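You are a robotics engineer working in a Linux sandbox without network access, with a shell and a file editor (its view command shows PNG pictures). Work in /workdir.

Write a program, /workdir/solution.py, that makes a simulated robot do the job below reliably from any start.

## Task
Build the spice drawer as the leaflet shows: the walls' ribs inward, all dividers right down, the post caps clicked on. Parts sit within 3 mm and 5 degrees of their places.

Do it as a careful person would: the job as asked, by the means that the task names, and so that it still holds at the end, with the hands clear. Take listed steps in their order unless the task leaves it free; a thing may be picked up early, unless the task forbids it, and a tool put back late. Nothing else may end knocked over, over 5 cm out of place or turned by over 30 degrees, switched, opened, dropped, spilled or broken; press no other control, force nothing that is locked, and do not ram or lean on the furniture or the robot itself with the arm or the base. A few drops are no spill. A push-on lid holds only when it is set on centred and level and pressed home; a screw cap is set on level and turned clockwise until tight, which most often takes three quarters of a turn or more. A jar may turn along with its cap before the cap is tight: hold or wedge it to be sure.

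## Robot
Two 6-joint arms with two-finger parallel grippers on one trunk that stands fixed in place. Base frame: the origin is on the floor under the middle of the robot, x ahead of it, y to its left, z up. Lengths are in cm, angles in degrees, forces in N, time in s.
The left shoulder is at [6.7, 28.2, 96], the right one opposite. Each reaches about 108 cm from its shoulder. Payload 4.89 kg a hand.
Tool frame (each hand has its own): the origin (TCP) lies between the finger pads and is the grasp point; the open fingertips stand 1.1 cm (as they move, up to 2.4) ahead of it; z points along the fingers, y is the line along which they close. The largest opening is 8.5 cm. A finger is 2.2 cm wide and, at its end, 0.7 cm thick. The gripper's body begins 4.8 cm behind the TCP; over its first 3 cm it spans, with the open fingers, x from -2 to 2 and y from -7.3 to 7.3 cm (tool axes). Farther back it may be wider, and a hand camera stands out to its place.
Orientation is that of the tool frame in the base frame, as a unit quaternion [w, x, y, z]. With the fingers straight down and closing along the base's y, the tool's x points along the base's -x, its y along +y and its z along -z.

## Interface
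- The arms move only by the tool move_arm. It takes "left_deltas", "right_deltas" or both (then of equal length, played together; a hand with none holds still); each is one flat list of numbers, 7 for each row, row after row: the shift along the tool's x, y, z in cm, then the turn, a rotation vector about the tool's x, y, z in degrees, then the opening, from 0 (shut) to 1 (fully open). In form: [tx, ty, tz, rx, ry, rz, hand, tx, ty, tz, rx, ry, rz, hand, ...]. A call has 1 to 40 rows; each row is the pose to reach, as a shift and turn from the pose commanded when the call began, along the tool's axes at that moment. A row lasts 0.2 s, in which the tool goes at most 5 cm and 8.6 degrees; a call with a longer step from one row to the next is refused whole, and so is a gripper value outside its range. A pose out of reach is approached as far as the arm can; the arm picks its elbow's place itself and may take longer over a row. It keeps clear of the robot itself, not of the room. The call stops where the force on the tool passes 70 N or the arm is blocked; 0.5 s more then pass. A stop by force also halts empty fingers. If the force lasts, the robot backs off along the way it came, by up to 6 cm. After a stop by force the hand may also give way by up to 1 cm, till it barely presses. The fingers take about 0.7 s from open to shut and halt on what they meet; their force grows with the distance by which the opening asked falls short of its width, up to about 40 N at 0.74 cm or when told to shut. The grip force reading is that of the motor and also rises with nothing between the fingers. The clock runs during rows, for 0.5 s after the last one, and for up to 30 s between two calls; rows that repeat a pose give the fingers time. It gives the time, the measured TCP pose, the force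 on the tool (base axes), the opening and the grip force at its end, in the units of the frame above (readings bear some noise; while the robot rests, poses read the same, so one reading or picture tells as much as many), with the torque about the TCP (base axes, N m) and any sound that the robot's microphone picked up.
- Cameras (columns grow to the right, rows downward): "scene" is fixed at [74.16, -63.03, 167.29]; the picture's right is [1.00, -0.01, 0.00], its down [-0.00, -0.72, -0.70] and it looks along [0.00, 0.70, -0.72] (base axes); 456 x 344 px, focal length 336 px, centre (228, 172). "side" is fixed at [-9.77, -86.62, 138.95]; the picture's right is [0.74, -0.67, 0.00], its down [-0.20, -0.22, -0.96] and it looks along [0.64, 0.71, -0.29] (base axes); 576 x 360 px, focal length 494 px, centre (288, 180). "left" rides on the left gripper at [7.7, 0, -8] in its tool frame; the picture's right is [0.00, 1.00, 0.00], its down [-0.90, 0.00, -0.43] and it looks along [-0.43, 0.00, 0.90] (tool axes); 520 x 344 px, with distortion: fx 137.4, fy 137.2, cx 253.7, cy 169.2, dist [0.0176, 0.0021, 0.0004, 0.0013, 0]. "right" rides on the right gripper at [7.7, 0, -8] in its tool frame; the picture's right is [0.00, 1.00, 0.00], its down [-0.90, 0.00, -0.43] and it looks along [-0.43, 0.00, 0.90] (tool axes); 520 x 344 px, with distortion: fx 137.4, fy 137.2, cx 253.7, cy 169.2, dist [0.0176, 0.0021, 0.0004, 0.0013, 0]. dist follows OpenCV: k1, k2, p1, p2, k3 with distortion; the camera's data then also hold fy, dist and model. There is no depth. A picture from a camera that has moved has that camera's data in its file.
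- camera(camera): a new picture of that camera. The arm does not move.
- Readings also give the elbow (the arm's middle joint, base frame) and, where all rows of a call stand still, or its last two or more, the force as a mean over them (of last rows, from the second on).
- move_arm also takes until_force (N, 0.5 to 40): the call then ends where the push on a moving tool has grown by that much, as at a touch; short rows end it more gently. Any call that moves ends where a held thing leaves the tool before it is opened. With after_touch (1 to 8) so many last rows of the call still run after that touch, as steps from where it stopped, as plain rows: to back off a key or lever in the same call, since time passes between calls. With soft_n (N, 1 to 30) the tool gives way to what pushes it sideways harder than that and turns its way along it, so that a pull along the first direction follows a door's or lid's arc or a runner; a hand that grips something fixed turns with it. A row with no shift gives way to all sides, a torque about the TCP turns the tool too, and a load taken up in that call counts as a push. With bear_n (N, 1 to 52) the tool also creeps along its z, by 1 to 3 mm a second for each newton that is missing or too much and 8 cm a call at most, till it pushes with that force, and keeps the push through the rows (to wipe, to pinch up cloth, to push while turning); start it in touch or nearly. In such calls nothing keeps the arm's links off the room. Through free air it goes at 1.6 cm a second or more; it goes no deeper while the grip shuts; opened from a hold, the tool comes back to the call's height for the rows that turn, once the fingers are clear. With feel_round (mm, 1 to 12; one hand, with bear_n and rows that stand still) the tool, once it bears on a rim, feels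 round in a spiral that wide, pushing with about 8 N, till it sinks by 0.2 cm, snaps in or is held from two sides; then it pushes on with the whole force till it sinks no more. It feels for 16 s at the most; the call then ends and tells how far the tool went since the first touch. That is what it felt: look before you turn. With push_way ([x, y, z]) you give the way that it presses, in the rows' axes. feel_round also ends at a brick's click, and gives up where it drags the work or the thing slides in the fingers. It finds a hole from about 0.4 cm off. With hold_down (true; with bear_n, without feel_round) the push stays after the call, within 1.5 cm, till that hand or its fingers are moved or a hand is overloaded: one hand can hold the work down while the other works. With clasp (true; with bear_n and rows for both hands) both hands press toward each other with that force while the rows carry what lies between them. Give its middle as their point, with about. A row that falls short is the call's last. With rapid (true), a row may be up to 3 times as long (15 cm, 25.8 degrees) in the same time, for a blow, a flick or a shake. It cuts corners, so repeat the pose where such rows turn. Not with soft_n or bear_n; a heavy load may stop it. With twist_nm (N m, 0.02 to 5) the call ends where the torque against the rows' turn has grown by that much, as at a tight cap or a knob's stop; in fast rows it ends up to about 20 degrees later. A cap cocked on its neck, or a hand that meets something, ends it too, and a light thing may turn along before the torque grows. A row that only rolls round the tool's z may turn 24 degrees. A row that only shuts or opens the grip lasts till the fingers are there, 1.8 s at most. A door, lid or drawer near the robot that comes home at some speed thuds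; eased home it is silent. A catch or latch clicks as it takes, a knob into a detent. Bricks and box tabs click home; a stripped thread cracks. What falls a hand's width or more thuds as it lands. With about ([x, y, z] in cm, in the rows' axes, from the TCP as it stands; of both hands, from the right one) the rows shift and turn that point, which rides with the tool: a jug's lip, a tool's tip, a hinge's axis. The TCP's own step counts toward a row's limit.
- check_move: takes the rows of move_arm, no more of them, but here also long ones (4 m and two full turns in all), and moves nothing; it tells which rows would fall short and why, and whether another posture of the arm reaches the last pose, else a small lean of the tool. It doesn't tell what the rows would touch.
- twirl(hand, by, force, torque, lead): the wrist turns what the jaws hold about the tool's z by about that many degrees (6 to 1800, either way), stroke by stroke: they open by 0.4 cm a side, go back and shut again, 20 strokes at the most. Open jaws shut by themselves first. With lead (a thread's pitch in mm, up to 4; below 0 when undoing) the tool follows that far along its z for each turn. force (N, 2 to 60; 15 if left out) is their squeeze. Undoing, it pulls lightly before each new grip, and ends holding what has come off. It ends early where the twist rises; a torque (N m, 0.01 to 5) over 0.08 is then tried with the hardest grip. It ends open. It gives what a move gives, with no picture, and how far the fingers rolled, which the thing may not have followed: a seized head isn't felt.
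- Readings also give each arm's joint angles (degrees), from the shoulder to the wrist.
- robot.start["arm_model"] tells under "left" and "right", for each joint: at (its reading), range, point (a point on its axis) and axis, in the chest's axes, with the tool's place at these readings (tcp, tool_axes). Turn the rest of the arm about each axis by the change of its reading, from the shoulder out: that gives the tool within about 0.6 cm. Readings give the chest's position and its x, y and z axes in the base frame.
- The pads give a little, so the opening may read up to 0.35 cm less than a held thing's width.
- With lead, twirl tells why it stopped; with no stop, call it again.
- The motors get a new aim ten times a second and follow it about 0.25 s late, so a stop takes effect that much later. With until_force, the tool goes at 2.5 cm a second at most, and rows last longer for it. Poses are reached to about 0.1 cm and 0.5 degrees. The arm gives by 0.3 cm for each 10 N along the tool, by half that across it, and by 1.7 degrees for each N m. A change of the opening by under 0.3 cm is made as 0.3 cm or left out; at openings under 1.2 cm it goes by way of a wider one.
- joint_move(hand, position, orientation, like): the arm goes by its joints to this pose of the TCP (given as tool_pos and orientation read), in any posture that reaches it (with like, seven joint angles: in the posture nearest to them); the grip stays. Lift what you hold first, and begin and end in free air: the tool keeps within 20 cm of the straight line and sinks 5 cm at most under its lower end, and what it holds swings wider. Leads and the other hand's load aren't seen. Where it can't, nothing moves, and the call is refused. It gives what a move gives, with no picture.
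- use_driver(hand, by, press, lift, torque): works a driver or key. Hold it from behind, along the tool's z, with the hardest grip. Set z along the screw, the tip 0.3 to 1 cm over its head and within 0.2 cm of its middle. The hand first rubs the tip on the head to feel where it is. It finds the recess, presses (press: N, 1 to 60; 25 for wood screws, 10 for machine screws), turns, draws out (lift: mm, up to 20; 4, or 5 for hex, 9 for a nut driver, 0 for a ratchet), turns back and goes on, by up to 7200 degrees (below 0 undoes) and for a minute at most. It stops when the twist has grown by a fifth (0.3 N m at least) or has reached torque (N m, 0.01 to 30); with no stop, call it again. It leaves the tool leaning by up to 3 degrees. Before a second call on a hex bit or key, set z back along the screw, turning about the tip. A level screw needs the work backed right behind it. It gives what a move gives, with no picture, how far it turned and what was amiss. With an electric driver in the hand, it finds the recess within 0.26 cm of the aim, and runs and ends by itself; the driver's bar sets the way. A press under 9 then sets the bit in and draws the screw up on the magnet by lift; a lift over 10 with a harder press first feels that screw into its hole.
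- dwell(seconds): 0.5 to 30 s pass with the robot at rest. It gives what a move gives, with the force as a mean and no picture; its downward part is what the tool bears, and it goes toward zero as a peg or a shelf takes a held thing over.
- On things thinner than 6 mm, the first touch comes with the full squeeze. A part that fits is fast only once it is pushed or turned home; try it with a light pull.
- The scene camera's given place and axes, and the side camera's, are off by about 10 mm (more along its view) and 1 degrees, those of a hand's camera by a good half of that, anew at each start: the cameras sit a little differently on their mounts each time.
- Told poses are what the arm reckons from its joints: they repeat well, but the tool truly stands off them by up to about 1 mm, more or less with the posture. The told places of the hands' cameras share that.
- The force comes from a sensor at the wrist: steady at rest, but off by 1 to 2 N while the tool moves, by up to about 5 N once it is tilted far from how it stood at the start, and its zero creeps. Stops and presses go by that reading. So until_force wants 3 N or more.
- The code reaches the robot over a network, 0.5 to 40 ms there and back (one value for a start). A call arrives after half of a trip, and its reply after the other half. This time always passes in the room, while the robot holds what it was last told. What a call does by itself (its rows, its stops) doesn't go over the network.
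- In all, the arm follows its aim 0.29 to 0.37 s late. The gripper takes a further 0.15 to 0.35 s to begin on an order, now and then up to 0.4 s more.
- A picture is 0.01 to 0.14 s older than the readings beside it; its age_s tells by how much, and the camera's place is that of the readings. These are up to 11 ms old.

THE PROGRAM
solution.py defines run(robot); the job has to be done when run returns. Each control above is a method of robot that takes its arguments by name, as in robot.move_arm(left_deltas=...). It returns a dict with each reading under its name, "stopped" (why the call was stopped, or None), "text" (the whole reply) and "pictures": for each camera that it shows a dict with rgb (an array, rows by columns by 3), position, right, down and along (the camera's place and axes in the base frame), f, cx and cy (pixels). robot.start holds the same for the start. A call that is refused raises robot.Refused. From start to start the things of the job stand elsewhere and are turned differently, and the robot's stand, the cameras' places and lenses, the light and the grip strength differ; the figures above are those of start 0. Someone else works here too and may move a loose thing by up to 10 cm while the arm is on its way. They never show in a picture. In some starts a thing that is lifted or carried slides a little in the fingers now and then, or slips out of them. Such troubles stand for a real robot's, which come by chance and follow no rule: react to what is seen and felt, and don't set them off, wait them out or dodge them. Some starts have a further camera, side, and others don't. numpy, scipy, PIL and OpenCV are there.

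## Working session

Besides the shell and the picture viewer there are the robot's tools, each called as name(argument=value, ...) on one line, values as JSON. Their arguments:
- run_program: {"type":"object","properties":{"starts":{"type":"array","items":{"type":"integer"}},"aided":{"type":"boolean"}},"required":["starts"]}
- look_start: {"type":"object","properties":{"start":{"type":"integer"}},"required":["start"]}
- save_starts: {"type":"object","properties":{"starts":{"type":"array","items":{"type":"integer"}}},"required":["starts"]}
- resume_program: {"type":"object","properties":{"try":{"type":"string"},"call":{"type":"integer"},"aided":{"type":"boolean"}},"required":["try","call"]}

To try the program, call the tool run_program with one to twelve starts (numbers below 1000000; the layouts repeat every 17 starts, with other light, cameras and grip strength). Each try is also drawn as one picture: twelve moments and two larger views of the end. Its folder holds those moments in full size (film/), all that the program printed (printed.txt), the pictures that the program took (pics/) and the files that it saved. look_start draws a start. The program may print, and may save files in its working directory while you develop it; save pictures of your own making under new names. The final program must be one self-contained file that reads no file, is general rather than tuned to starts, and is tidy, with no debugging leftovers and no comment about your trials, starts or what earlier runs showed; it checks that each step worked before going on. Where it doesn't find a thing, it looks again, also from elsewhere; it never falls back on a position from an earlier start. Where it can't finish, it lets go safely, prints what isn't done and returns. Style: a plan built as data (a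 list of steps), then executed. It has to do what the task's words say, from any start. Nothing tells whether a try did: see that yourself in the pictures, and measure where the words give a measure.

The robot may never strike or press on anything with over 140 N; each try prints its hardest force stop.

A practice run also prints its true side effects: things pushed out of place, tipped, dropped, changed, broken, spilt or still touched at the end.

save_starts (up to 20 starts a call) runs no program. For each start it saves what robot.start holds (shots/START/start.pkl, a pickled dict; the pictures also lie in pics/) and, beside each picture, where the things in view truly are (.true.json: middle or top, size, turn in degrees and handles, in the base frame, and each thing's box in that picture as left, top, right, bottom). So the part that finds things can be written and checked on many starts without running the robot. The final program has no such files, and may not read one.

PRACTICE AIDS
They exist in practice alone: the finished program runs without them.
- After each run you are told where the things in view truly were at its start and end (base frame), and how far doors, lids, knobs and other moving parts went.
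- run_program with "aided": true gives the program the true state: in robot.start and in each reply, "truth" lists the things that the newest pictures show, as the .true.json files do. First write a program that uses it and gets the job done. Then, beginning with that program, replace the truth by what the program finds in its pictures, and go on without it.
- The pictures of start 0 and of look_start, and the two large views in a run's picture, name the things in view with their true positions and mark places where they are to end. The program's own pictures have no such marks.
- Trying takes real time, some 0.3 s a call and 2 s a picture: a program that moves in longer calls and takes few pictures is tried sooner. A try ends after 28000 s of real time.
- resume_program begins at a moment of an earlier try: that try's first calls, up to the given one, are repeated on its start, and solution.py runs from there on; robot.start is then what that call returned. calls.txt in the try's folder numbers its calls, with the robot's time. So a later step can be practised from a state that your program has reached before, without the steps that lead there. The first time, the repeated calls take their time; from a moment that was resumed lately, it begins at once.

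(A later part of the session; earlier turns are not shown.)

run_program(starts=[197,198,199,200,201,202,203,204,205,206,207,208])

```text
start 197: the program ran to its end; ended at 2176 s after 1064 calls; force stops 0; side effects: none; picture: runs/048_start197/film.png
truly, at the start (base frame, cm): corner post middle [64.7, 28.2, 95.5], turned -158.0 degrees; corner post middle [60.0, -15.5, 95.5], turned -85.0 degrees; corner post middle [63.8, 39.0, 95.9], turned -90.0 degrees; corner post middle [63.8, -23.0, 95.9], turned -90.0 degrees; long wall middle [84.3, 40.6, 95.1], turned 0.0 degrees; short wall middle [84.3, -28.3, 95.1], turned 180.0 degrees; long wall middle [84.3, 44.2, 95.1], turned 0.0 degrees; short wall middle [84.3, -31.9, 95.1], turned 180.0 degrees; long divider middle [84.3, 29.5, 94.1], turned 0.0 degrees; long divider middle [84.3, 33.1, 94.1], turned 0.0 degrees; long divider middle [84.3, 36.7, 94.1], turned 0.0 degrees; cross divider middle [84.3, -13.5, 94.1], turned 0.0 degrees; cross divider middle [84.3, -17.1, 94.1], turned 0.0 degrees; cross divider middle [84.3, -20.7, 94.1], turned 0.0 degrees; cross divider middle [84.3, -24.3, 94.1], turned 0.0 degrees; post cap middle [70.9, 50.6, 91.6], turned 40.0 degrees
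truly, at the end (base frame, cm): corner post middle [65.5, 23.0, 95.9], turned 180.0 degrees; corner post middle [89.4, -7.1, 95.9], turned 180.0 degrees; corner post middle [89.5, 22.9, 95.9], turned -90.0 degrees; corner post middle [65.3, -7.1, 95.9], turned 178.0 degrees; long wall middle [89.1, 8.0, 96.1], turned 90.0 degrees; short wall middle [77.5, 22.6, 96.1], turned 180.0 degrees; long wall middle [65.8, 8.1, 96.1], turned -90.0 degrees; short wall middle [77.5, -6.8, 96.1], turned 0.0 degrees; long divider middle [77.4, 8.0, 95.1], turned 90.0 degrees; long divider middle [83.2, 8.0, 95.1], turned 90.0 degrees; long divider middle [71.6, 8.0, 95.1], turned 90.0 degrees; cross divider middle [77.5, -0.7, 95.1], turned 0.0 degrees; cross divider middle [77.5, 5.2, 95.1], turned 0.0 degrees; cross divider middle [77.5, 10.9, 95.1], turned 0.0 degrees; cross divider middle [77.5, 16.8, 95.1], turned 0.0 degrees; post cap middle [65.5, 23.0, 100.3], turned 10.0 degrees
Looking round to go on, as a cross divider slipped out of the right hand.
Looking round to go on, as a cross divider slipped out of the right hand.
Looking round to go on, as a cross divider is not where it was.
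Looking round to go on, as a cross divider slipped out of the right hand.

start 198: the program ran to its end; ended at 1593 s after 784 calls; force stops 0; side effects: none; picture: runs/048_start198/film.png
truly, at the start (base frame, cm): corner post middle [65.4, 17.9, 95.5], turned 91.0 degrees; corner post middle [65.9, -23.1, 95.5], turned -40.0 degrees; corner post middle [68.8, 29.0, 95.9], turned -90.0 degrees; corner post middle [72.6, -31.7, 95.5], turned 54.0 degrees; long wall middle [89.3, 30.6, 95.1], turned 0.0 degrees; short wall middle [89.3, -38.3, 95.1], turned 180.0 degrees; long wall middle [89.3, 34.2, 95.1], turned 0.0 degrees; short wall middle [89.3, -41.9, 95.1], turned 180.0 degrees; long divider middle [89.3, 19.5, 94.1], turned 0.0 degrees; long divider middle [89.3, 23.1, 94.1], turned 0.0 degrees; long divider middle [89.4, 26.6, 94.1], turned 0.0 degrees; cross divider middle [89.3, -23.5, 94.1], turned 0.0 degrees; cross divider middle [89.3, -27.1, 94.1], turned 0.0 degrees; cross divider middle [89.3, -30.7, 94.1], turned 0.0 degrees; cross divider middle [89.3, -34.3, 94.1], turned 0.0 degrees; post cap middle [66.1, 36.8, 91.6], turned 175.0 degrees
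truly, at the end (base frame, cm): corner post middle [94.1, -17.3, 95.9], turned 90.0 degrees; corner post middle [94.2, 12.8, 95.9], turned 0.0 degrees; corner post middle [70.2, 12.9, 95.9], turned -180.0 degrees; corner post middle [70.1, -17.1, 95.9], turned -92.0 degrees; long wall middle [70.6, -2.1, 96.1], turned -90.0 degrees; short wall middle [82.2, -16.8, 96.1], turned 0.0 degrees; long wall middle [93.8, -2.1, 96.1], turned 90.0 degrees; short wall middle [82.3, 12.5, 96.1], turned 180.0 degrees; long divider middle [88.0, -2.2, 95.1], turned -90.0 degrees; long divider middle [82.2, -2.1, 95.1], turned -90.0 degrees; long divider middle [76.4, -2.1, 95.1], turned -90.0 degrees; cross divider middle [82.3, 0.8, 95.1], turned 0.0 degrees; cross divider middle [82.2, -10.8, 95.1], turned 0.0 degrees; cross divider middle [82.2, -5.0, 95.1], turned 0.0 degrees; cross divider middle [82.3, 6.6, 95.1], turned 0.0 degrees; post cap middle [70.2, 12.9, 100.3], turned -64.0 degrees

start 199: the program ran to its end; ended at 1632 s after 817 calls; force stops 0; side effects: none; picture: runs/048_start199/film.png
truly, at the start (base frame, cm): corner post middle [66.7, 33.4, 95.5], turned -40.0 degrees; corner post middle [75.2, -13.3, 92.4], turned 79.0 degrees; corner post middle [68.8, 44.0, 95.9], turned -90.0 degrees; corner post middle [69.0, -27.4, 92.4], turned 30.0 degrees; long wall middle [89.3, 45.6, 95.1], turned 0.0 degrees; short wall middle [89.3, -23.3, 95.1], turned 180.0 degrees; long wall middle [89.3, 49.2, 95.1], turned 0.0 degrees; short wall middle [89.3, -26.9, 95.1], turned 180.0 degrees; long divider middle [89.3, 34.5, 94.1], turned 0.0 degrees; long divider middle [89.3, 38.1, 94.1], turned 0.0 degrees; long divider middle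 [89.3, 41.7, 94.1], turned 0.0 degrees; cross divider middle [89.3, -8.5, 94.1], turned 0.0 degrees; cross divider middle [89.4, -12.1, 94.1], turned 0.0 degrees; cross divider middle [89.4, -15.9, 94.1], turned 0.0 degrees; cross divider middle [89.3, -19.3, 94.1], turned 0.0 degrees; post cap middle [75.8, 54.3, 91.6], turned -42.0 degrees
truly, at the end (base frame, cm): corner post middle [70.1, 28.0, 95.9], turned -180.0 degrees; corner post middle [70.1, -2.0, 95.9], turned 89.0 degrees; corner post middle [94.1, 28.0, 95.9], turned 180.0 degrees; corner post middle [94.1, -2.0, 95.9], turned 180.0 degrees; long wall middle [70.5, 13.1, 96.1], turned -90.0 degrees; short wall middle [82.2, 27.7, 96.1], turned -180.0 degrees; long wall middle [93.8, 13.0, 96.1], turned 90.0 degrees; short wall middle [82.2, -1.6, 96.1], turned 0.0 degrees; long divider middle [87.9, 13.0, 95.1], turned -90.0 degrees; long divider middle [76.3, 13.0, 95.1], turned 90.0 degrees; long divider middle [82.1, 13.0, 95.1], turned 90.0 degrees; cross divider middle [82.2, 21.7, 95.1], turned 0.0 degrees; cross divider middle [82.2, 4.4, 95.1], turned 0.0 degrees; cross divider middle [82.2, 15.9, 95.1], turned 0.0 degrees; cross divider middle [82.2, 10.2, 95.1], turned 0.0 degrees; post cap middle [70.1, 28.0, 100.3], turned -59.0 degrees
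Looking round to go on, as a cross divider slipped out of the right hand.

start 200: the program ran to its end; ended at 1609 s after 769 calls; force stops 0; side effects: none; picture: runs/048_start200/film.png
truly, at the start (base frame, cm): corner post middle [71.3, 36.3, 92.4], turned -91.0 degrees; corner post middle [63.8, -11.5, 95.9], turned -90.0 degrees; corner post middle [63.8, 44.0, 95.9], turned -90.0 degrees; corner post middle [64.5, -22.0, 95.5], turned 73.0 degrees; long wall middle [84.3, 45.7, 95.1], turned 0.0 degrees; short wall middle [84.3, -23.3, 95.1], turned -180.0 degrees; long wall middle [84.3, 49.3, 95.1], turned 0.0 degrees; short wall middle [84.3, -26.9, 95.1], turned -180.0 degrees; long divider middle [84.3, 34.5, 94.1], turned 0.0 degrees; long divider middle [84.5, 38.1, 94.1], turned 0.0 degrees; long divider middle [84.3, 41.7, 94.1], turned 0.0 degrees; cross divider middle [84.3, -8.5, 94.1], turned 0.0 degrees; cross divider middle [84.3, -12.1, 94.1], turned 0.0 degrees; cross divider middle [84.3, -15.7, 94.1], turned 0.0 degrees; cross divider middle [84.3, -19.3, 94.1], turned 0.0 degrees; post cap middle [77.1, 54.6, 91.6], turned 111.0 degrees
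truly, at the end (base frame, cm): corner post middle [89.2, -2.1, 95.9], turned -90.0 degrees; corner post middle [65.4, 28.1, 95.9], turned 180.0 degrees; corner post middle [89.4, 27.9, 95.9], turned -90.0 degrees; corner post middle [65.2, -1.9, 95.9], turned -1.0 degrees; long wall middle [65.7, 13.2, 96.1], turned -90.0 degrees; short wall middle [77.5, 27.6, 96.1], turned 180.0 degrees; long wall middle [89.0, 13.0, 96.1], turned 90.0 degrees; short wall middle [77.3, -1.7, 96.1], turned 0.0 degrees; long divider middle [83.1, 12.9, 95.1], turned 90.0 degrees; long divider middle [71.5, 13.0, 95.1], turned 90.0 degrees; long divider middle [77.3, 13.0, 95.1], turned 90.0 degrees; cross divider middle [77.4, 10.1, 95.1], turned 0.0 degrees; cross divider middle [77.4, 21.7, 95.1], turned 0.0 degrees; cross divider middle [77.4, 4.3, 95.1], turned -1.0 degrees; cross divider middle [77.4, 15.9, 95.1], turned 0.0 degrees; post cap middle [65.4, 28.1, 100.3], turned 160.0 degrees

start 201: the program ran to its end; ended at 2155 s after 1042 calls; force stops 0; side effects: none; picture: runs/048_start201/film.png
truly, at the start (base frame, cm): corner post middle [67.9, 22.2, 92.4], turned -13.0 degrees; corner post middle [68.8, -20.1, 95.5], turned 41.0 degrees; corner post middle [63.8, 34.0, 95.9], turned -90.0 degrees; corner post middle [62.6, -39.2, 92.4], turned 120.0 degrees; long wall middle [84.3, 35.7, 95.1], turned 0.0 degrees; short wall middle [84.3, -33.3, 95.1], turned -180.0 degrees; long wall middle [84.3, 39.3, 95.1], turned 0.0 degrees; short wall middle [84.3, -36.9, 95.1], turned -180.0 degrees; long divider middle [84.3, 24.5, 94.1], turned -1.0 degrees; long divider middle [83.8, 28.1, 94.1], turned 0.0 degrees; long divider middle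 [84.3, 31.7, 94.1], turned 0.0 degrees; cross divider middle [84.3, -18.5, 94.1], turned 0.0 degrees; cross divider middle [84.3, -22.1, 94.1], turned 0.0 degrees; cross divider middle [84.3, -25.7, 94.1], turned 0.0 degrees; cross divider middle [84.3, -29.3, 94.1], turned 0.0 degrees; post cap middle [66.4, 44.4, 91.6], turned 116.0 degrees
truly, at the end (base frame, cm): corner post middle [65.3, 18.1, 95.9], turned 0.0 degrees; corner post middle [89.2, -12.0, 95.9], turned -90.0 degrees; corner post middle [89.3, 18.1, 95.9], turned -90.0 degrees; corner post middle [65.2, -11.9, 95.9], turned -2.0 degrees; long wall middle [65.7, 3.1, 96.1], turned -90.0 degrees; short wall middle [77.3, -11.6, 96.1], turned 0.0 degrees; long wall middle [88.9, 3.1, 96.1], turned 90.0 degrees; short wall middle [77.4, 17.7, 96.1], turned -180.0 degrees; long divider middle [83.1, 3.1, 95.1], turned -90.0 degrees; long divider middle [77.3, 3.1, 95.1], turned 90.0 degrees; long divider middle [71.5, 3.1, 95.1], turned 90.0 degrees; cross divider middle [77.4, 0.2, 95.1], turned 0.0 degrees; cross divider middle [77.3, -5.6, 95.1], turned 0.0 degrees; cross divider middle [77.4, 6.0, 95.1], turned 0.0 degrees; cross divider middle [77.4, 11.8, 95.1], turned 0.0 degrees; post cap middle [65.3, 18.1, 100.3], turned -29.0 degrees
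Looking round to go on, as the right hand missed its grip.
Looking round to go on, as a cap slipped out of the right hand.
Looking round to go on, as a long divider slipped out of the left hand.

start 202: the program ran to its end; ended at 1572 s after 766 calls; force stops 0; side effects: none; picture: runs/048_start202/film.png
truly, at the start (base frame, cm): corner post middle [61.7, 23.5, 95.5], turned 34.0 degrees; corner post middle [64.2, -16.1, 93.8], turned 173.0 degrees; corner post middle [63.8, 34.0, 95.9], turned -90.0 degrees; corner post middle [63.8, -28.0, 95.9], turned -90.0 degrees; long wall middle [84.3, 35.6, 95.1], turned 0.0 degrees; short wall middle [84.3, -33.3, 95.1], turned 180.0 degrees; long wall middle [84.3, 39.2, 95.1], turned 0.0 degrees; short wall middle [84.3, -36.9, 95.1], turned 180.0 degrees; long divider middle [84.3, 24.5, 94.1], turned 0.0 degrees; long divider middle [84.3, 28.1, 94.1], turned 0.0 degrees; long divider middle [84.3, 31.7, 94.1], turned 0.0 degrees; cross divider middle [84.3, -18.5, 94.1], turned 0.0 degrees; cross divider middle [84.3, -22.1, 94.1], turned 0.0 degrees; cross divider middle [84.3, -25.7, 94.1], turned 0.0 degrees; cross divider middle [84.3, -29.3, 94.1], turned 0.0 degrees; post cap middle [71.6, 44.7, 91.6], turned 17.0 degrees
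truly, at the end (base frame, cm): corner post middle [65.1, 18.0, 95.9], turned -89.0 degrees; corner post middle [89.0, -12.0, 95.9], turned 90.0 degrees; corner post middle [89.1, 18.0, 95.9], turned 180.0 degrees; corner post middle [65.0, -11.9, 95.9], turned -91.0 degrees; long wall middle [88.7, 3.1, 96.1], turned 90.0 degrees; short wall middle [77.2, 17.7, 96.1], turned -180.0 degrees; long wall middle [65.5, 3.0, 96.1], turned -90.0 degrees; short wall middle [77.1, -11.6, 96.1], turned 0.0 degrees; long divider middle [82.9, 3.1, 95.1], turned -90.0 degrees; long divider middle [77.1, 3.1, 95.1], turned 90.0 degrees; long divider middle [71.3, 3.0, 95.1], turned 90.0 degrees; cross divider middle [77.2, 11.7, 95.1], turned 0.0 degrees; cross divider middle [77.1, -5.6, 95.1], turned 0.0 degrees; cross divider middle [77.2, 0.2, 95.1], turned 0.0 degrees; cross divider middle [77.2, 5.9, 95.1], turned 0.0 degrees; post cap middle [65.1, 18.0, 100.3], turned -18.0 degrees

start 203: the program ran to its end; ended at 1806 s after 878 calls; force stops 0; side effects: none; picture: runs/048_start203/film.png
truly, at the start (base frame, cm): corner post middle [68.6, 18.1, 95.1], turned 92.0 degrees; corner post middle [62.6, -27.8, 95.5], turned 174.0 degrees; corner post middle [63.8, 24.0, 95.9], turned -90.0 degrees; corner post middle [68.2, -44.0, 95.5], turned 163.0 degrees; long wall middle [84.3, 25.6, 95.1], turned 0.0 degrees; short wall middle [84.3, -43.3, 95.1], turned 180.0 degrees; long wall middle [84.3, 29.2, 95.1], turned 0.0 degrees; short wall middle [84.3, -46.9, 95.1], turned 180.0 degrees; long divider middle [84.3, 14.5, 94.1], turned 0.0 degrees; long divider middle [84.7, 18.1, 94.1], turned 0.0 degrees; long divider middle [84.3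, 21.7, 94.1], turned 0.0 degrees; cross divider middle [84.3, -28.5, 94.1], turned 0.0 degrees; cross divider middle [84.3, -32.1, 94.1], turned 0.0 degrees; cross divider middle [84.3, -35.7, 94.1], turned 0.0 degrees; cross divider middle [84.3, -39.3, 94.1], turned 0.0 degrees; post cap middle [71.1, 34.3, 91.6], turned 131.0 degrees
truly, at the end (base frame, cm): corner post middle [89.1, 7.9, 95.9], turned 90.0 degrees; corner post middle [65.0, -22.0, 95.9], turned 178.0 degrees; corner post middle [65.1, 7.9, 95.9], turned -180.0 degrees; corner post middle [89.0, -22.1, 95.9], turned 0.0 degrees; long wall middle [88.7, -7.1, 96.1], turned 90.0 degrees; short wall middle [77.1, -21.7, 96.1], turned 0.0 degrees; long wall middle [65.5, -7.0, 96.1], turned -90.0 degrees; short wall middle [77.2, 7.6, 96.1], turned -180.0 degrees; long divider middle [82.9, -7.0, 95.1], turned -90.0 degrees; long divider middle [71.3, -7.0, 95.1], turned 90.0 degrees; long divider middle [77.1, -7.0, 95.1], turned -90.0 degrees; cross divider middle [77.2, -4.1, 95.1], turned 0.0 degrees; cross divider middle [77.2, -9.9, 95.1], turned 0.0 degrees; cross divider middle [77.2, 1.7, 95.1], turned 0.0 degrees; cross divider middle [77.2, -15.7, 95.1], turned 0.0 degrees; post cap middle [65.1, 7.9, 100.3], turned 89.0 degrees
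Looking round to go on, as a cap is not where it was.
Looking round to go on, as a post slipped out of the right hand.

start 204: the program ran to its end; ended at 1750 s after 874 calls; force stops 0; side effects: none; picture: runs/048_start204/film.png
truly, at the start (base frame, cm): corner post middle [64.7, 28.4, 95.5], turned -40.0 degrees; corner post middle [62.5, -12.4, 95.5], turned -6.0 degrees; corner post middle [63.8, 39.0, 95.9], turned -90.0 degrees; corner post middle [63.8, -23.0, 95.9], turned -90.0 degrees; long wall middle [84.3, 40.6, 95.1], turned 0.0 degrees; short wall middle [84.3, -28.3, 95.1], turned 180.0 degrees; long wall middle [84.3, 44.2, 95.1], turned 0.0 degrees; short wall middle [84.3, -31.9, 95.1], turned 180.0 degrees; long divider middle [84.3, 29.5, 94.1], turned 0.0 degrees; long divider middle [84.3, 33.1, 94.1], turned 0.0 degrees; long divider middle [84.3, 36.7, 94.1], turned 0.0 degrees; cross divider middle [84.3, -13.5, 94.1], turned 0.0 degrees; cross divider middle [84.3, -17.1, 94.1], turned 0.0 degrees; cross divider middle [84.3, -20.7, 94.1], turned 0.0 degrees; cross divider middle [84.3, -24.3, 94.1], turned 0.0 degrees; post cap middle [65.9, 51.6, 91.6], turned 171.0 degrees
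truly, at the end (base frame, cm): corner post middle [89.1, 23.1, 95.9], turned 90.0 degrees; corner post middle [89.1, -7.0, 95.9], turned 0.0 degrees; corner post middle [65.1, 23.0, 95.9], turned -89.0 degrees; corner post middle [65.1, -7.0, 95.9], turned 178.0 degrees; long wall middle [88.7, 8.1, 96.1], turned 90.0 degrees; short wall middle [77.1, 22.7, 96.1], turned -180.0 degrees; long wall middle [65.5, 8.1, 96.1], turned -90.0 degrees; short wall middle [77.2, -6.7, 96.1], turned 0.0 degrees; long divider middle [77.1, 8.1, 95.1], turned 90.0 degrees; long divider middle [71.3, 8.0, 95.1], turned 90.0 degrees; long divider middle [82.9, 8.1, 95.1], turned 90.0 degrees; cross divider middle [77.2, 16.8, 95.1], turned 0.0 degrees; cross divider middle [77.2, -0.6, 95.1], turned 0.0 degrees; cross divider middle [77.2, 11.0, 95.1], turned 0.0 degrees; cross divider middle [77.2, 5.2, 95.1], turned 0.0 degrees; post cap middle [65.1, 23.0, 100.3], turned 22.0 degrees
Looking round to go on, as a cap slipped out of the right hand.
Looking round to go on, as a cross divider slipped out of the right hand.

start 205: the program ran to its end; ended at 1714 s after 841 calls; force stops 0; side effects: none; picture: runs/048_start205/film.png
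truly, at the start (base frame, cm): corner post middle [67.1, 11.4, 93.3], turned -138.0 degrees; corner post middle [73.1, -27.9, 92.7], turned -71.0 degrees; corner post middle [69.8, 31.4, 95.5], turned -74.0 degrees; corner post middle [68.0, -45.3, 92.4], turned 0.0 degrees; long wall middle [89.3, 25.7, 95.1], turned 0.0 degrees; short wall middle [89.3, -43.3, 95.1], turned -180.0 degrees; long wall middle [89.3, 29.3, 95.1], turned 0.0 degrees; short wall middle [89.3, -46.9, 95.1], turned -180.0 degrees; long divider middle [89.3, 14.5, 94.1], turned 0.0 degrees; long divider middle [89.3, 18.1, 94.1], turned 0.0 degrees; long divider middle [89.3, 21.7, 94.1], turned 0.0 degrees; cross divider middle [89.3, -28.5, 94.1], turned 0.0 degrees; cross divider middle [89.3, -32.1, 94.1], turned 0.0 degrees; cross divider middle [89.3, -35.7, 94.1], turned 0.0 degrees; cross divider middle [89.3, -39.3, 94.1], turned 0.0 degrees; post cap middle [78.8, 38.2, 91.6], turned 70.0 degrees
truly, at the end (base frame, cm): corner post middle [94.2, -22.1, 95.9], turned -90.0 degrees; corner post middle [70.2, -22.0, 95.9], turned 178.0 degrees; corner post middle [70.3, 8.0, 95.9], turned 180.0 degrees; corner post middle [94.3, 8.0, 95.9], turned 90.0 degrees; long wall middle [70.7, -6.9, 96.1], turned -90.0 degrees; short wall middle [82.4, 7.7, 96.1], turned 180.0 degrees; long wall middle [93.9, -7.0, 96.1], turned 90.0 degrees; short wall middle [82.3, -21.7, 96.1], turned 0.0 degrees; long divider middle [88.1, -7.0, 95.1], turned 90.0 degrees; long divider middle [76.5, -6.9, 95.1], turned -90.0 degrees; long divider middle [82.3, -7.0, 95.1], turned -90.0 degrees; cross divider middle [82.4, -9.9, 95.1], turned 0.0 degrees; cross divider middle [82.4, -4.1, 95.1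], turned 0.0 degrees; cross divider middle [82.3, -15.6, 95.1], turned 0.0 degrees; cross divider middle [82.4, 1.8, 95.1], turned 0.0 degrees; post cap middle [70.3, 8.0, 100.3], turned 36.0 degrees
Looking round to go on, as a cap slipped out of the right hand.

start 206: the program ran to its end; ended at 1588 s after 779 calls; force stops 0; side effects: none; picture: runs/048_start206/film.png
truly, at the start (base frame, cm): corner post middle [59.8, 26.7, 95.5], turned -25.0 degrees; corner post middle [69.1, -23.5, 95.5], turned 177.0 degrees; corner post middle [63.8, 34.0, 95.9], turned -90.0 degrees; corner post middle [68.5, -31.5, 95.5], turned -137.0 degrees; long wall middle [84.3, 35.7, 95.1], turned 0.0 degrees; short wall middle [84.3, -33.3, 95.1], turned -180.0 degrees; long wall middle [84.3, 39.3, 95.1], turned 0.0 degrees; short wall middle [84.3, -36.9, 95.1], turned -180.0 degrees; long divider middle [84.3, 24.5, 94.1], turned 0.0 degrees; long divider middle [84.3, 28.1, 94.1], turned 0.0 degrees; long divider middle [84.3, 31.7, 94.1], turned 0.0 degrees; cross divider middle [84.3, -18.5, 94.1], turned 0.0 degrees; cross divider middle [84.3, -22.1, 94.1], turned 0.0 degrees; cross divider middle [84.3, -25.7, 94.1], turned 0.0 degrees; cross divider middle [84.3, -29.3, 94.1], turned 0.0 degrees; post cap middle [71.2, 46.9, 91.6], turned -40.0 degrees
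truly, at the end (base frame, cm): corner post middle [89.1, 18.0, 95.9], turned 0.0 degrees; corner post middle [89.1, -12.0, 95.9], turned 180.0 degrees; corner post middle [65.1, 18.0, 95.9], turned -180.0 degrees; corner post middle [65.1, -12.0, 95.9], turned 177.0 degrees; long wall middle [65.5, 3.1, 96.1], turned -90.0 degrees; short wall middle [77.2, 17.7, 96.1], turned -180.0 degrees; long wall middle [88.8, 3.0, 96.1], turned 90.0 degrees; short wall middle [77.2, -11.7, 96.1], turned 0.0 degrees; long divider middle [83.0, 3.0, 95.1], turned -90.0 degrees; long divider middle [77.2, 3.0, 95.1], turned 90.0 degrees; long divider middle [71.4, 3.0, 95.1], turned 90.0 degrees; cross divider middle [77.2, 0.2, 95.1], turned 0.0 degrees; cross divider middle [77.2, 6.0, 95.1], turned 0.0 degrees; cross divider middle [77.2, -5.7, 95.1], turned 0.0 degrees; cross divider middle [77.2, 11.8, 95.1], turned 0.0 degrees; post cap middle [65.1, 18.0, 100.3], turned -40.0 degrees

start 207: the program ran to its end; ended at 1587 s after 791 calls; force stops 0; side effects: none; picture: runs/048_start207/film.png
truly, at the start (base frame, cm): corner post middle [68.9, 22.4, 93.3], turned -162.0 degrees; corner post middle [70.6, -22.4, 92.8], turned -87.0 degrees; corner post middle [72.0, 43.6, 95.5], turned 172.0 degrees; corner post middle [71.0, -27.5, 92.9], turned 0.0 degrees; long wall middle [84.3, 35.7, 95.1], turned 0.0 degrees; short wall middle [84.3, -33.3, 95.1], turned -180.0 degrees; long wall middle [84.3, 39.3, 95.1], turned 0.0 degrees; short wall middle [84.3, -36.9, 95.1], turned -180.0 degrees; long divider middle [84.3, 24.5, 94.1], turned 0.0 degrees; long divider middle [84.3, 28.1, 94.1], turned 0.0 degrees; long divider middle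 [84.3, 31.7, 94.1], turned 0.0 degrees; cross divider middle [84.3, -18.5, 94.1], turned 0.0 degrees; cross divider middle [86.7, -22.1, 94.1], turned 0.0 degrees; cross divider middle [84.3, -25.5, 94.1], turned 0.0 degrees; cross divider middle [84.5, -29.3, 94.1], turned 0.0 degrees; post cap middle [66.1, 39.9, 91.6], turned -174.0 degrees
truly, at the end (base frame, cm): corner post middle [89.0, -12.0, 95.9], turned -90.0 degrees; corner post middle [64.9, 18.0, 95.9], turned -89.0 degrees; corner post middle [89.0, 18.0, 95.9], turned 0.0 degrees; corner post middle [64.9, -12.0, 95.9], turned -3.0 degrees; long wall middle [65.4, 3.1, 96.1], turned -90.0 degrees; short wall middle [77.0, 17.7, 96.1], turned -180.0 degrees; long wall middle [88.6, 3.1, 96.1], turned 90.0 degrees; short wall middle [77.0, -11.7, 96.1], turned 0.0 degrees; long divider middle [82.8, 3.0, 95.1], turned -90.0 degrees; long divider middle [77.0, 3.0, 95.1], turned 90.0 degrees; long divider middle [71.2, 3.0, 95.1], turned 90.0 degrees; cross divider middle [77.1, -5.7, 95.1], turned 0.0 degrees; cross divider middle [77.1, 0.2, 95.1], turned 0.0 degrees; cross divider middle [77.1, 11.8, 95.1], turned 0.0 degrees; cross divider middle [77.1, 6.0, 95.1], turned -180.0 degrees; post cap middle [64.9, 18.0, 100.3], turned -144.0 degrees

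start 208: the program ran to its end; ended at 1745 s after 851 calls; force stops 0; side effects: none; picture: runs/048_start208/film.png
truly, at the start (base frame, cm): corner post middle [63.8, 27.5, 95.9], turned -90.0 degrees; corner post middle [70.5, -21.4, 92.9], turned -90.0 degrees; corner post middle [63.8, 34.0, 95.9], turned -90.0 degrees; corner post middle [64.4, -32.1, 95.5], turned 34.0 degrees; long wall middle [84.3, 35.6, 95.1], turned 0.0 degrees; short wall middle [84.3, -33.3, 95.1], turned 180.0 degrees; long wall middle [84.3, 39.2, 95.1], turned 0.0 degrees; short wall middle [84.3, -36.9, 95.1], turned 180.0 degrees; long divider middle [84.3, 24.5, 94.1], turned 0.0 degrees; long divider middle [84.3, 28.1, 94.1], turned 0.0 degrees; long divider middle [84.3, 31.7, 94.1], turned 0.0 degrees; cross divider middle [84.3, -18.5, 94.1], turned 0.0 degrees; cross divider middle [85.9, -22.2, 94.1], turned 0.0 degrees; cross divider middle [84.3, -25.7, 94.1], turned 0.0 degrees; cross divider middle [84.3, -29.3, 94.1], turned 0.0 degrees; post cap middle [62.7, 39.2, 91.6], turned -8.0 degrees
truly, at the end (base frame, cm): corner post middle [89.3, 18.0, 95.9], turned 180.0 degrees; corner post middle [65.2, -12.0, 95.9], turned -93.0 degrees; corner post middle [65.3, 18.0, 95.9], turned -90.0 degrees; corner post middle [89.2, -12.1, 95.9], turned 90.0 degrees; long wall middle [65.7, 3.1, 96.1], turned -90.0 degrees; short wall middle [77.4, 17.7, 96.1], turned 180.0 degrees; long wall middle [88.9, 3.0, 96.1], turned 90.0 degrees; short wall middle [77.3, -11.7, 96.1], turned 0.0 degrees; long divider middle [83.1, 3.0, 95.1], turned -90.0 degrees; long divider middle [77.3, 3.0, 95.1], turned 90.0 degrees; long divider middle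 [71.5, 3.0, 95.1], turned 90.0 degrees; cross divider middle [77.3, -5.7, 95.1], turned 0.0 degrees; cross divider middle [77.4, 0.2, 95.1], turned 0.0 degrees; cross divider middle [77.4, 11.8, 95.1], turned 0.0 degrees; cross divider middle [77.4, 6.0, 95.1], turned 0.0 degrees; post cap middle [65.3, 18.0, 100.3], turned 7.0 degrees
Looking round to go on, as a cap is not where it was.
```

```bash
cd /workdir; cmp solution.py v/final_034.py && echo same; cat /tmp/ends.py; python /tmp/ends.py 048; ls -la v/a.png
```

```text
same
import sys,glob,cv2,numpy as np
from PIL import Image
T=[]
for r in sorted(glob.glob(f'/workdir/runs/{sys.argv[1]}_*')):
    im=np.array(Image.open(sorted(glob.glob(r+'/film/11_*.png'))[0]).convert('RGB')); h,w=im.shape[:2]
    t=cv2.resize(im[int(h*.15):int(h*.85),int(w*.15):int(w*.85)],(520,500),interpolation=cv2.INTER_CUBIC); cv2.putText(t,r[-3:],(5,25),0,.9,(255,255,0),2); T.append(t)
while len(T)%4: T.append(0*T[0])
Image.fromarray(np.vstack([np.hstack(T[i:i+4]) for i in range(0,len(T),4)])).save('/workdir/v/a.png'); print(h,w)
400 640
-rw-r--r-- 1 agent agent 3965677 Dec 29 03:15 v/a.png
```

View /workdir/v/a.png

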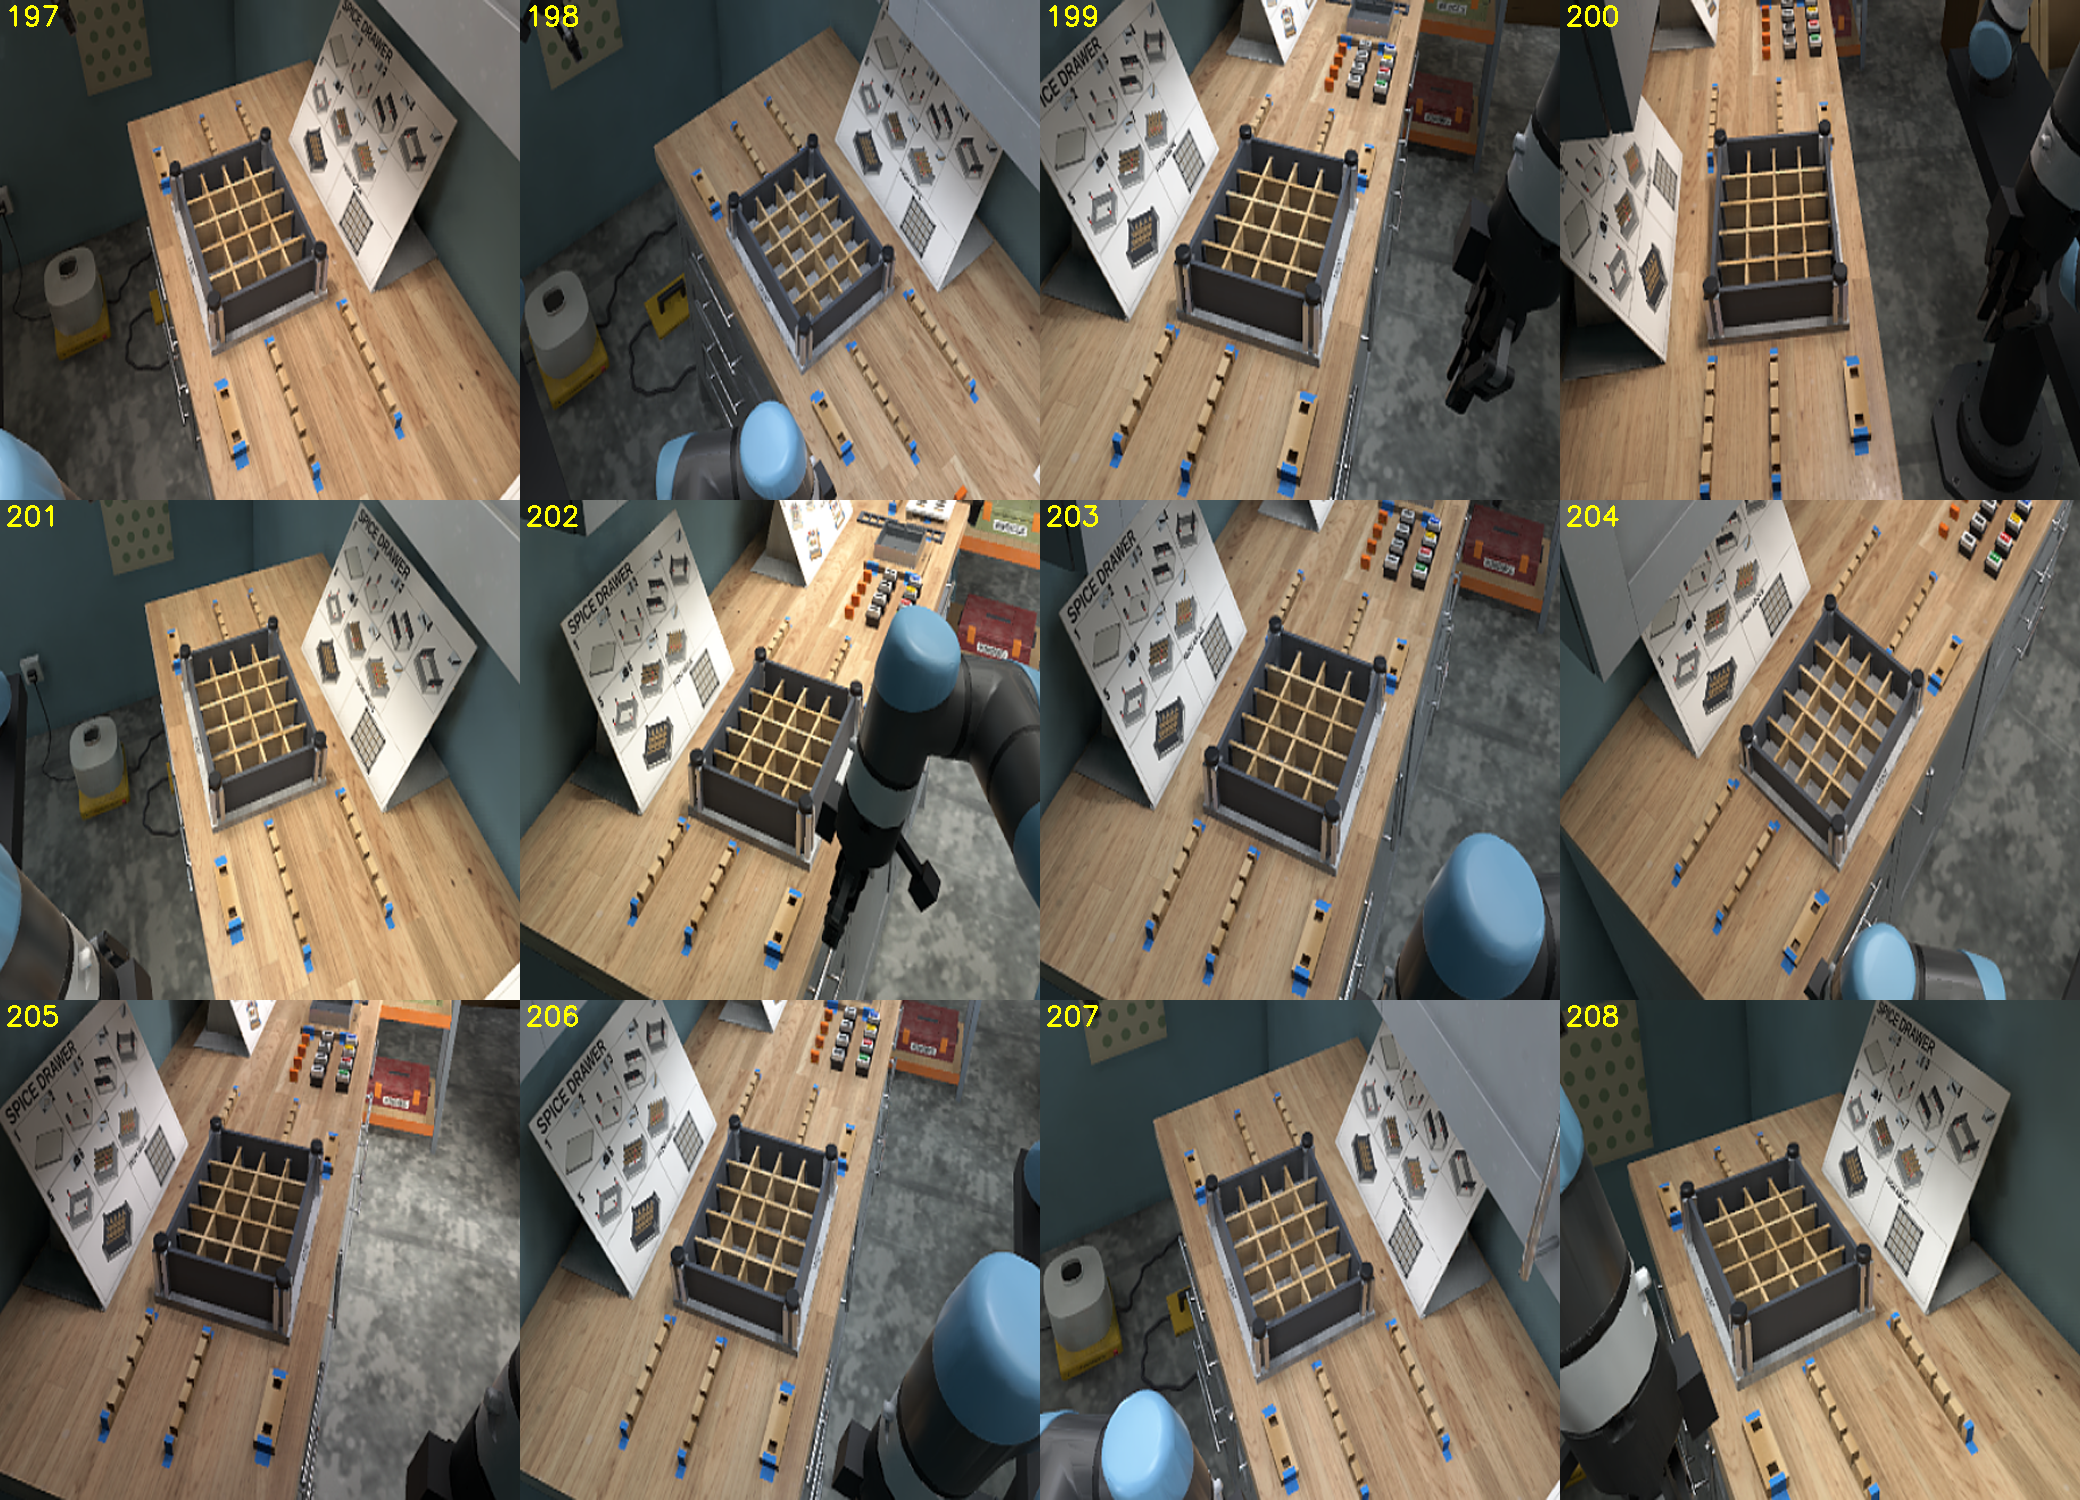

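```bash
cd /workdir; python -m py_compile solution.py && echo compiles; grep -n -E "open\(|imwrite|imread|pickle|truth|\.save\(|np\.load|DEBUG|TODO|trial|start [0-9]" solution.py | head; grep -n -E "^(import|from) " solution.py; wc -l solution.py; for d in runs/048_*; do echo "== $d"; cat $d/printed.txt | head -12; done
```

```text
compiles
7:import contextlib
8:import copy
9:import re
11:import cv2
12:import numpy as np
13:from scipy import sparse
14:from scipy.optimize import linear_sum_assignment
15:from scipy.sparse.csgraph import shortest_path
16:from scipy.spatial.transform import Rotation
17:from scipy.special import expit
2130 solution.py
== runs/048_start197
Looking round to go on, as a cross divider slipped out of the right hand.
Looking round to go on, as a cross divider slipped out of the right hand.
Looking round to go on, as a cross divider is not where it was.
Looking round to go on, as a cross divider slipped out of the right hand.
== runs/048_start198
== runs/048_start199
Looking round to go on, as a cross divider slipped out of the right hand.
== runs/048_start200
== runs/048_start201
Looking round to go on, as the right hand missed its grip.
Looking round to go on, as a cap slipped out of the right hand.
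Looking round to go on, as a long divider slipped out of the left hand.
== runs/048_start202
== runs/048_start203
Looking round to go on, as a cap is not where it was.
Looking round to go on, as a post slipped out of the right hand.
== runs/048_start204
Looking round to go on, as a cap slipped out of the right hand.
Looking round to go on, as a cross divider slipped out of the right hand.
== runs/048_start205
Looking round to go on, as a cap slipped out of the right hand.
== runs/048_start206
== runs/048_start207
== runs/048_start208
Looking round to go on, as a cap is not where it was.
```

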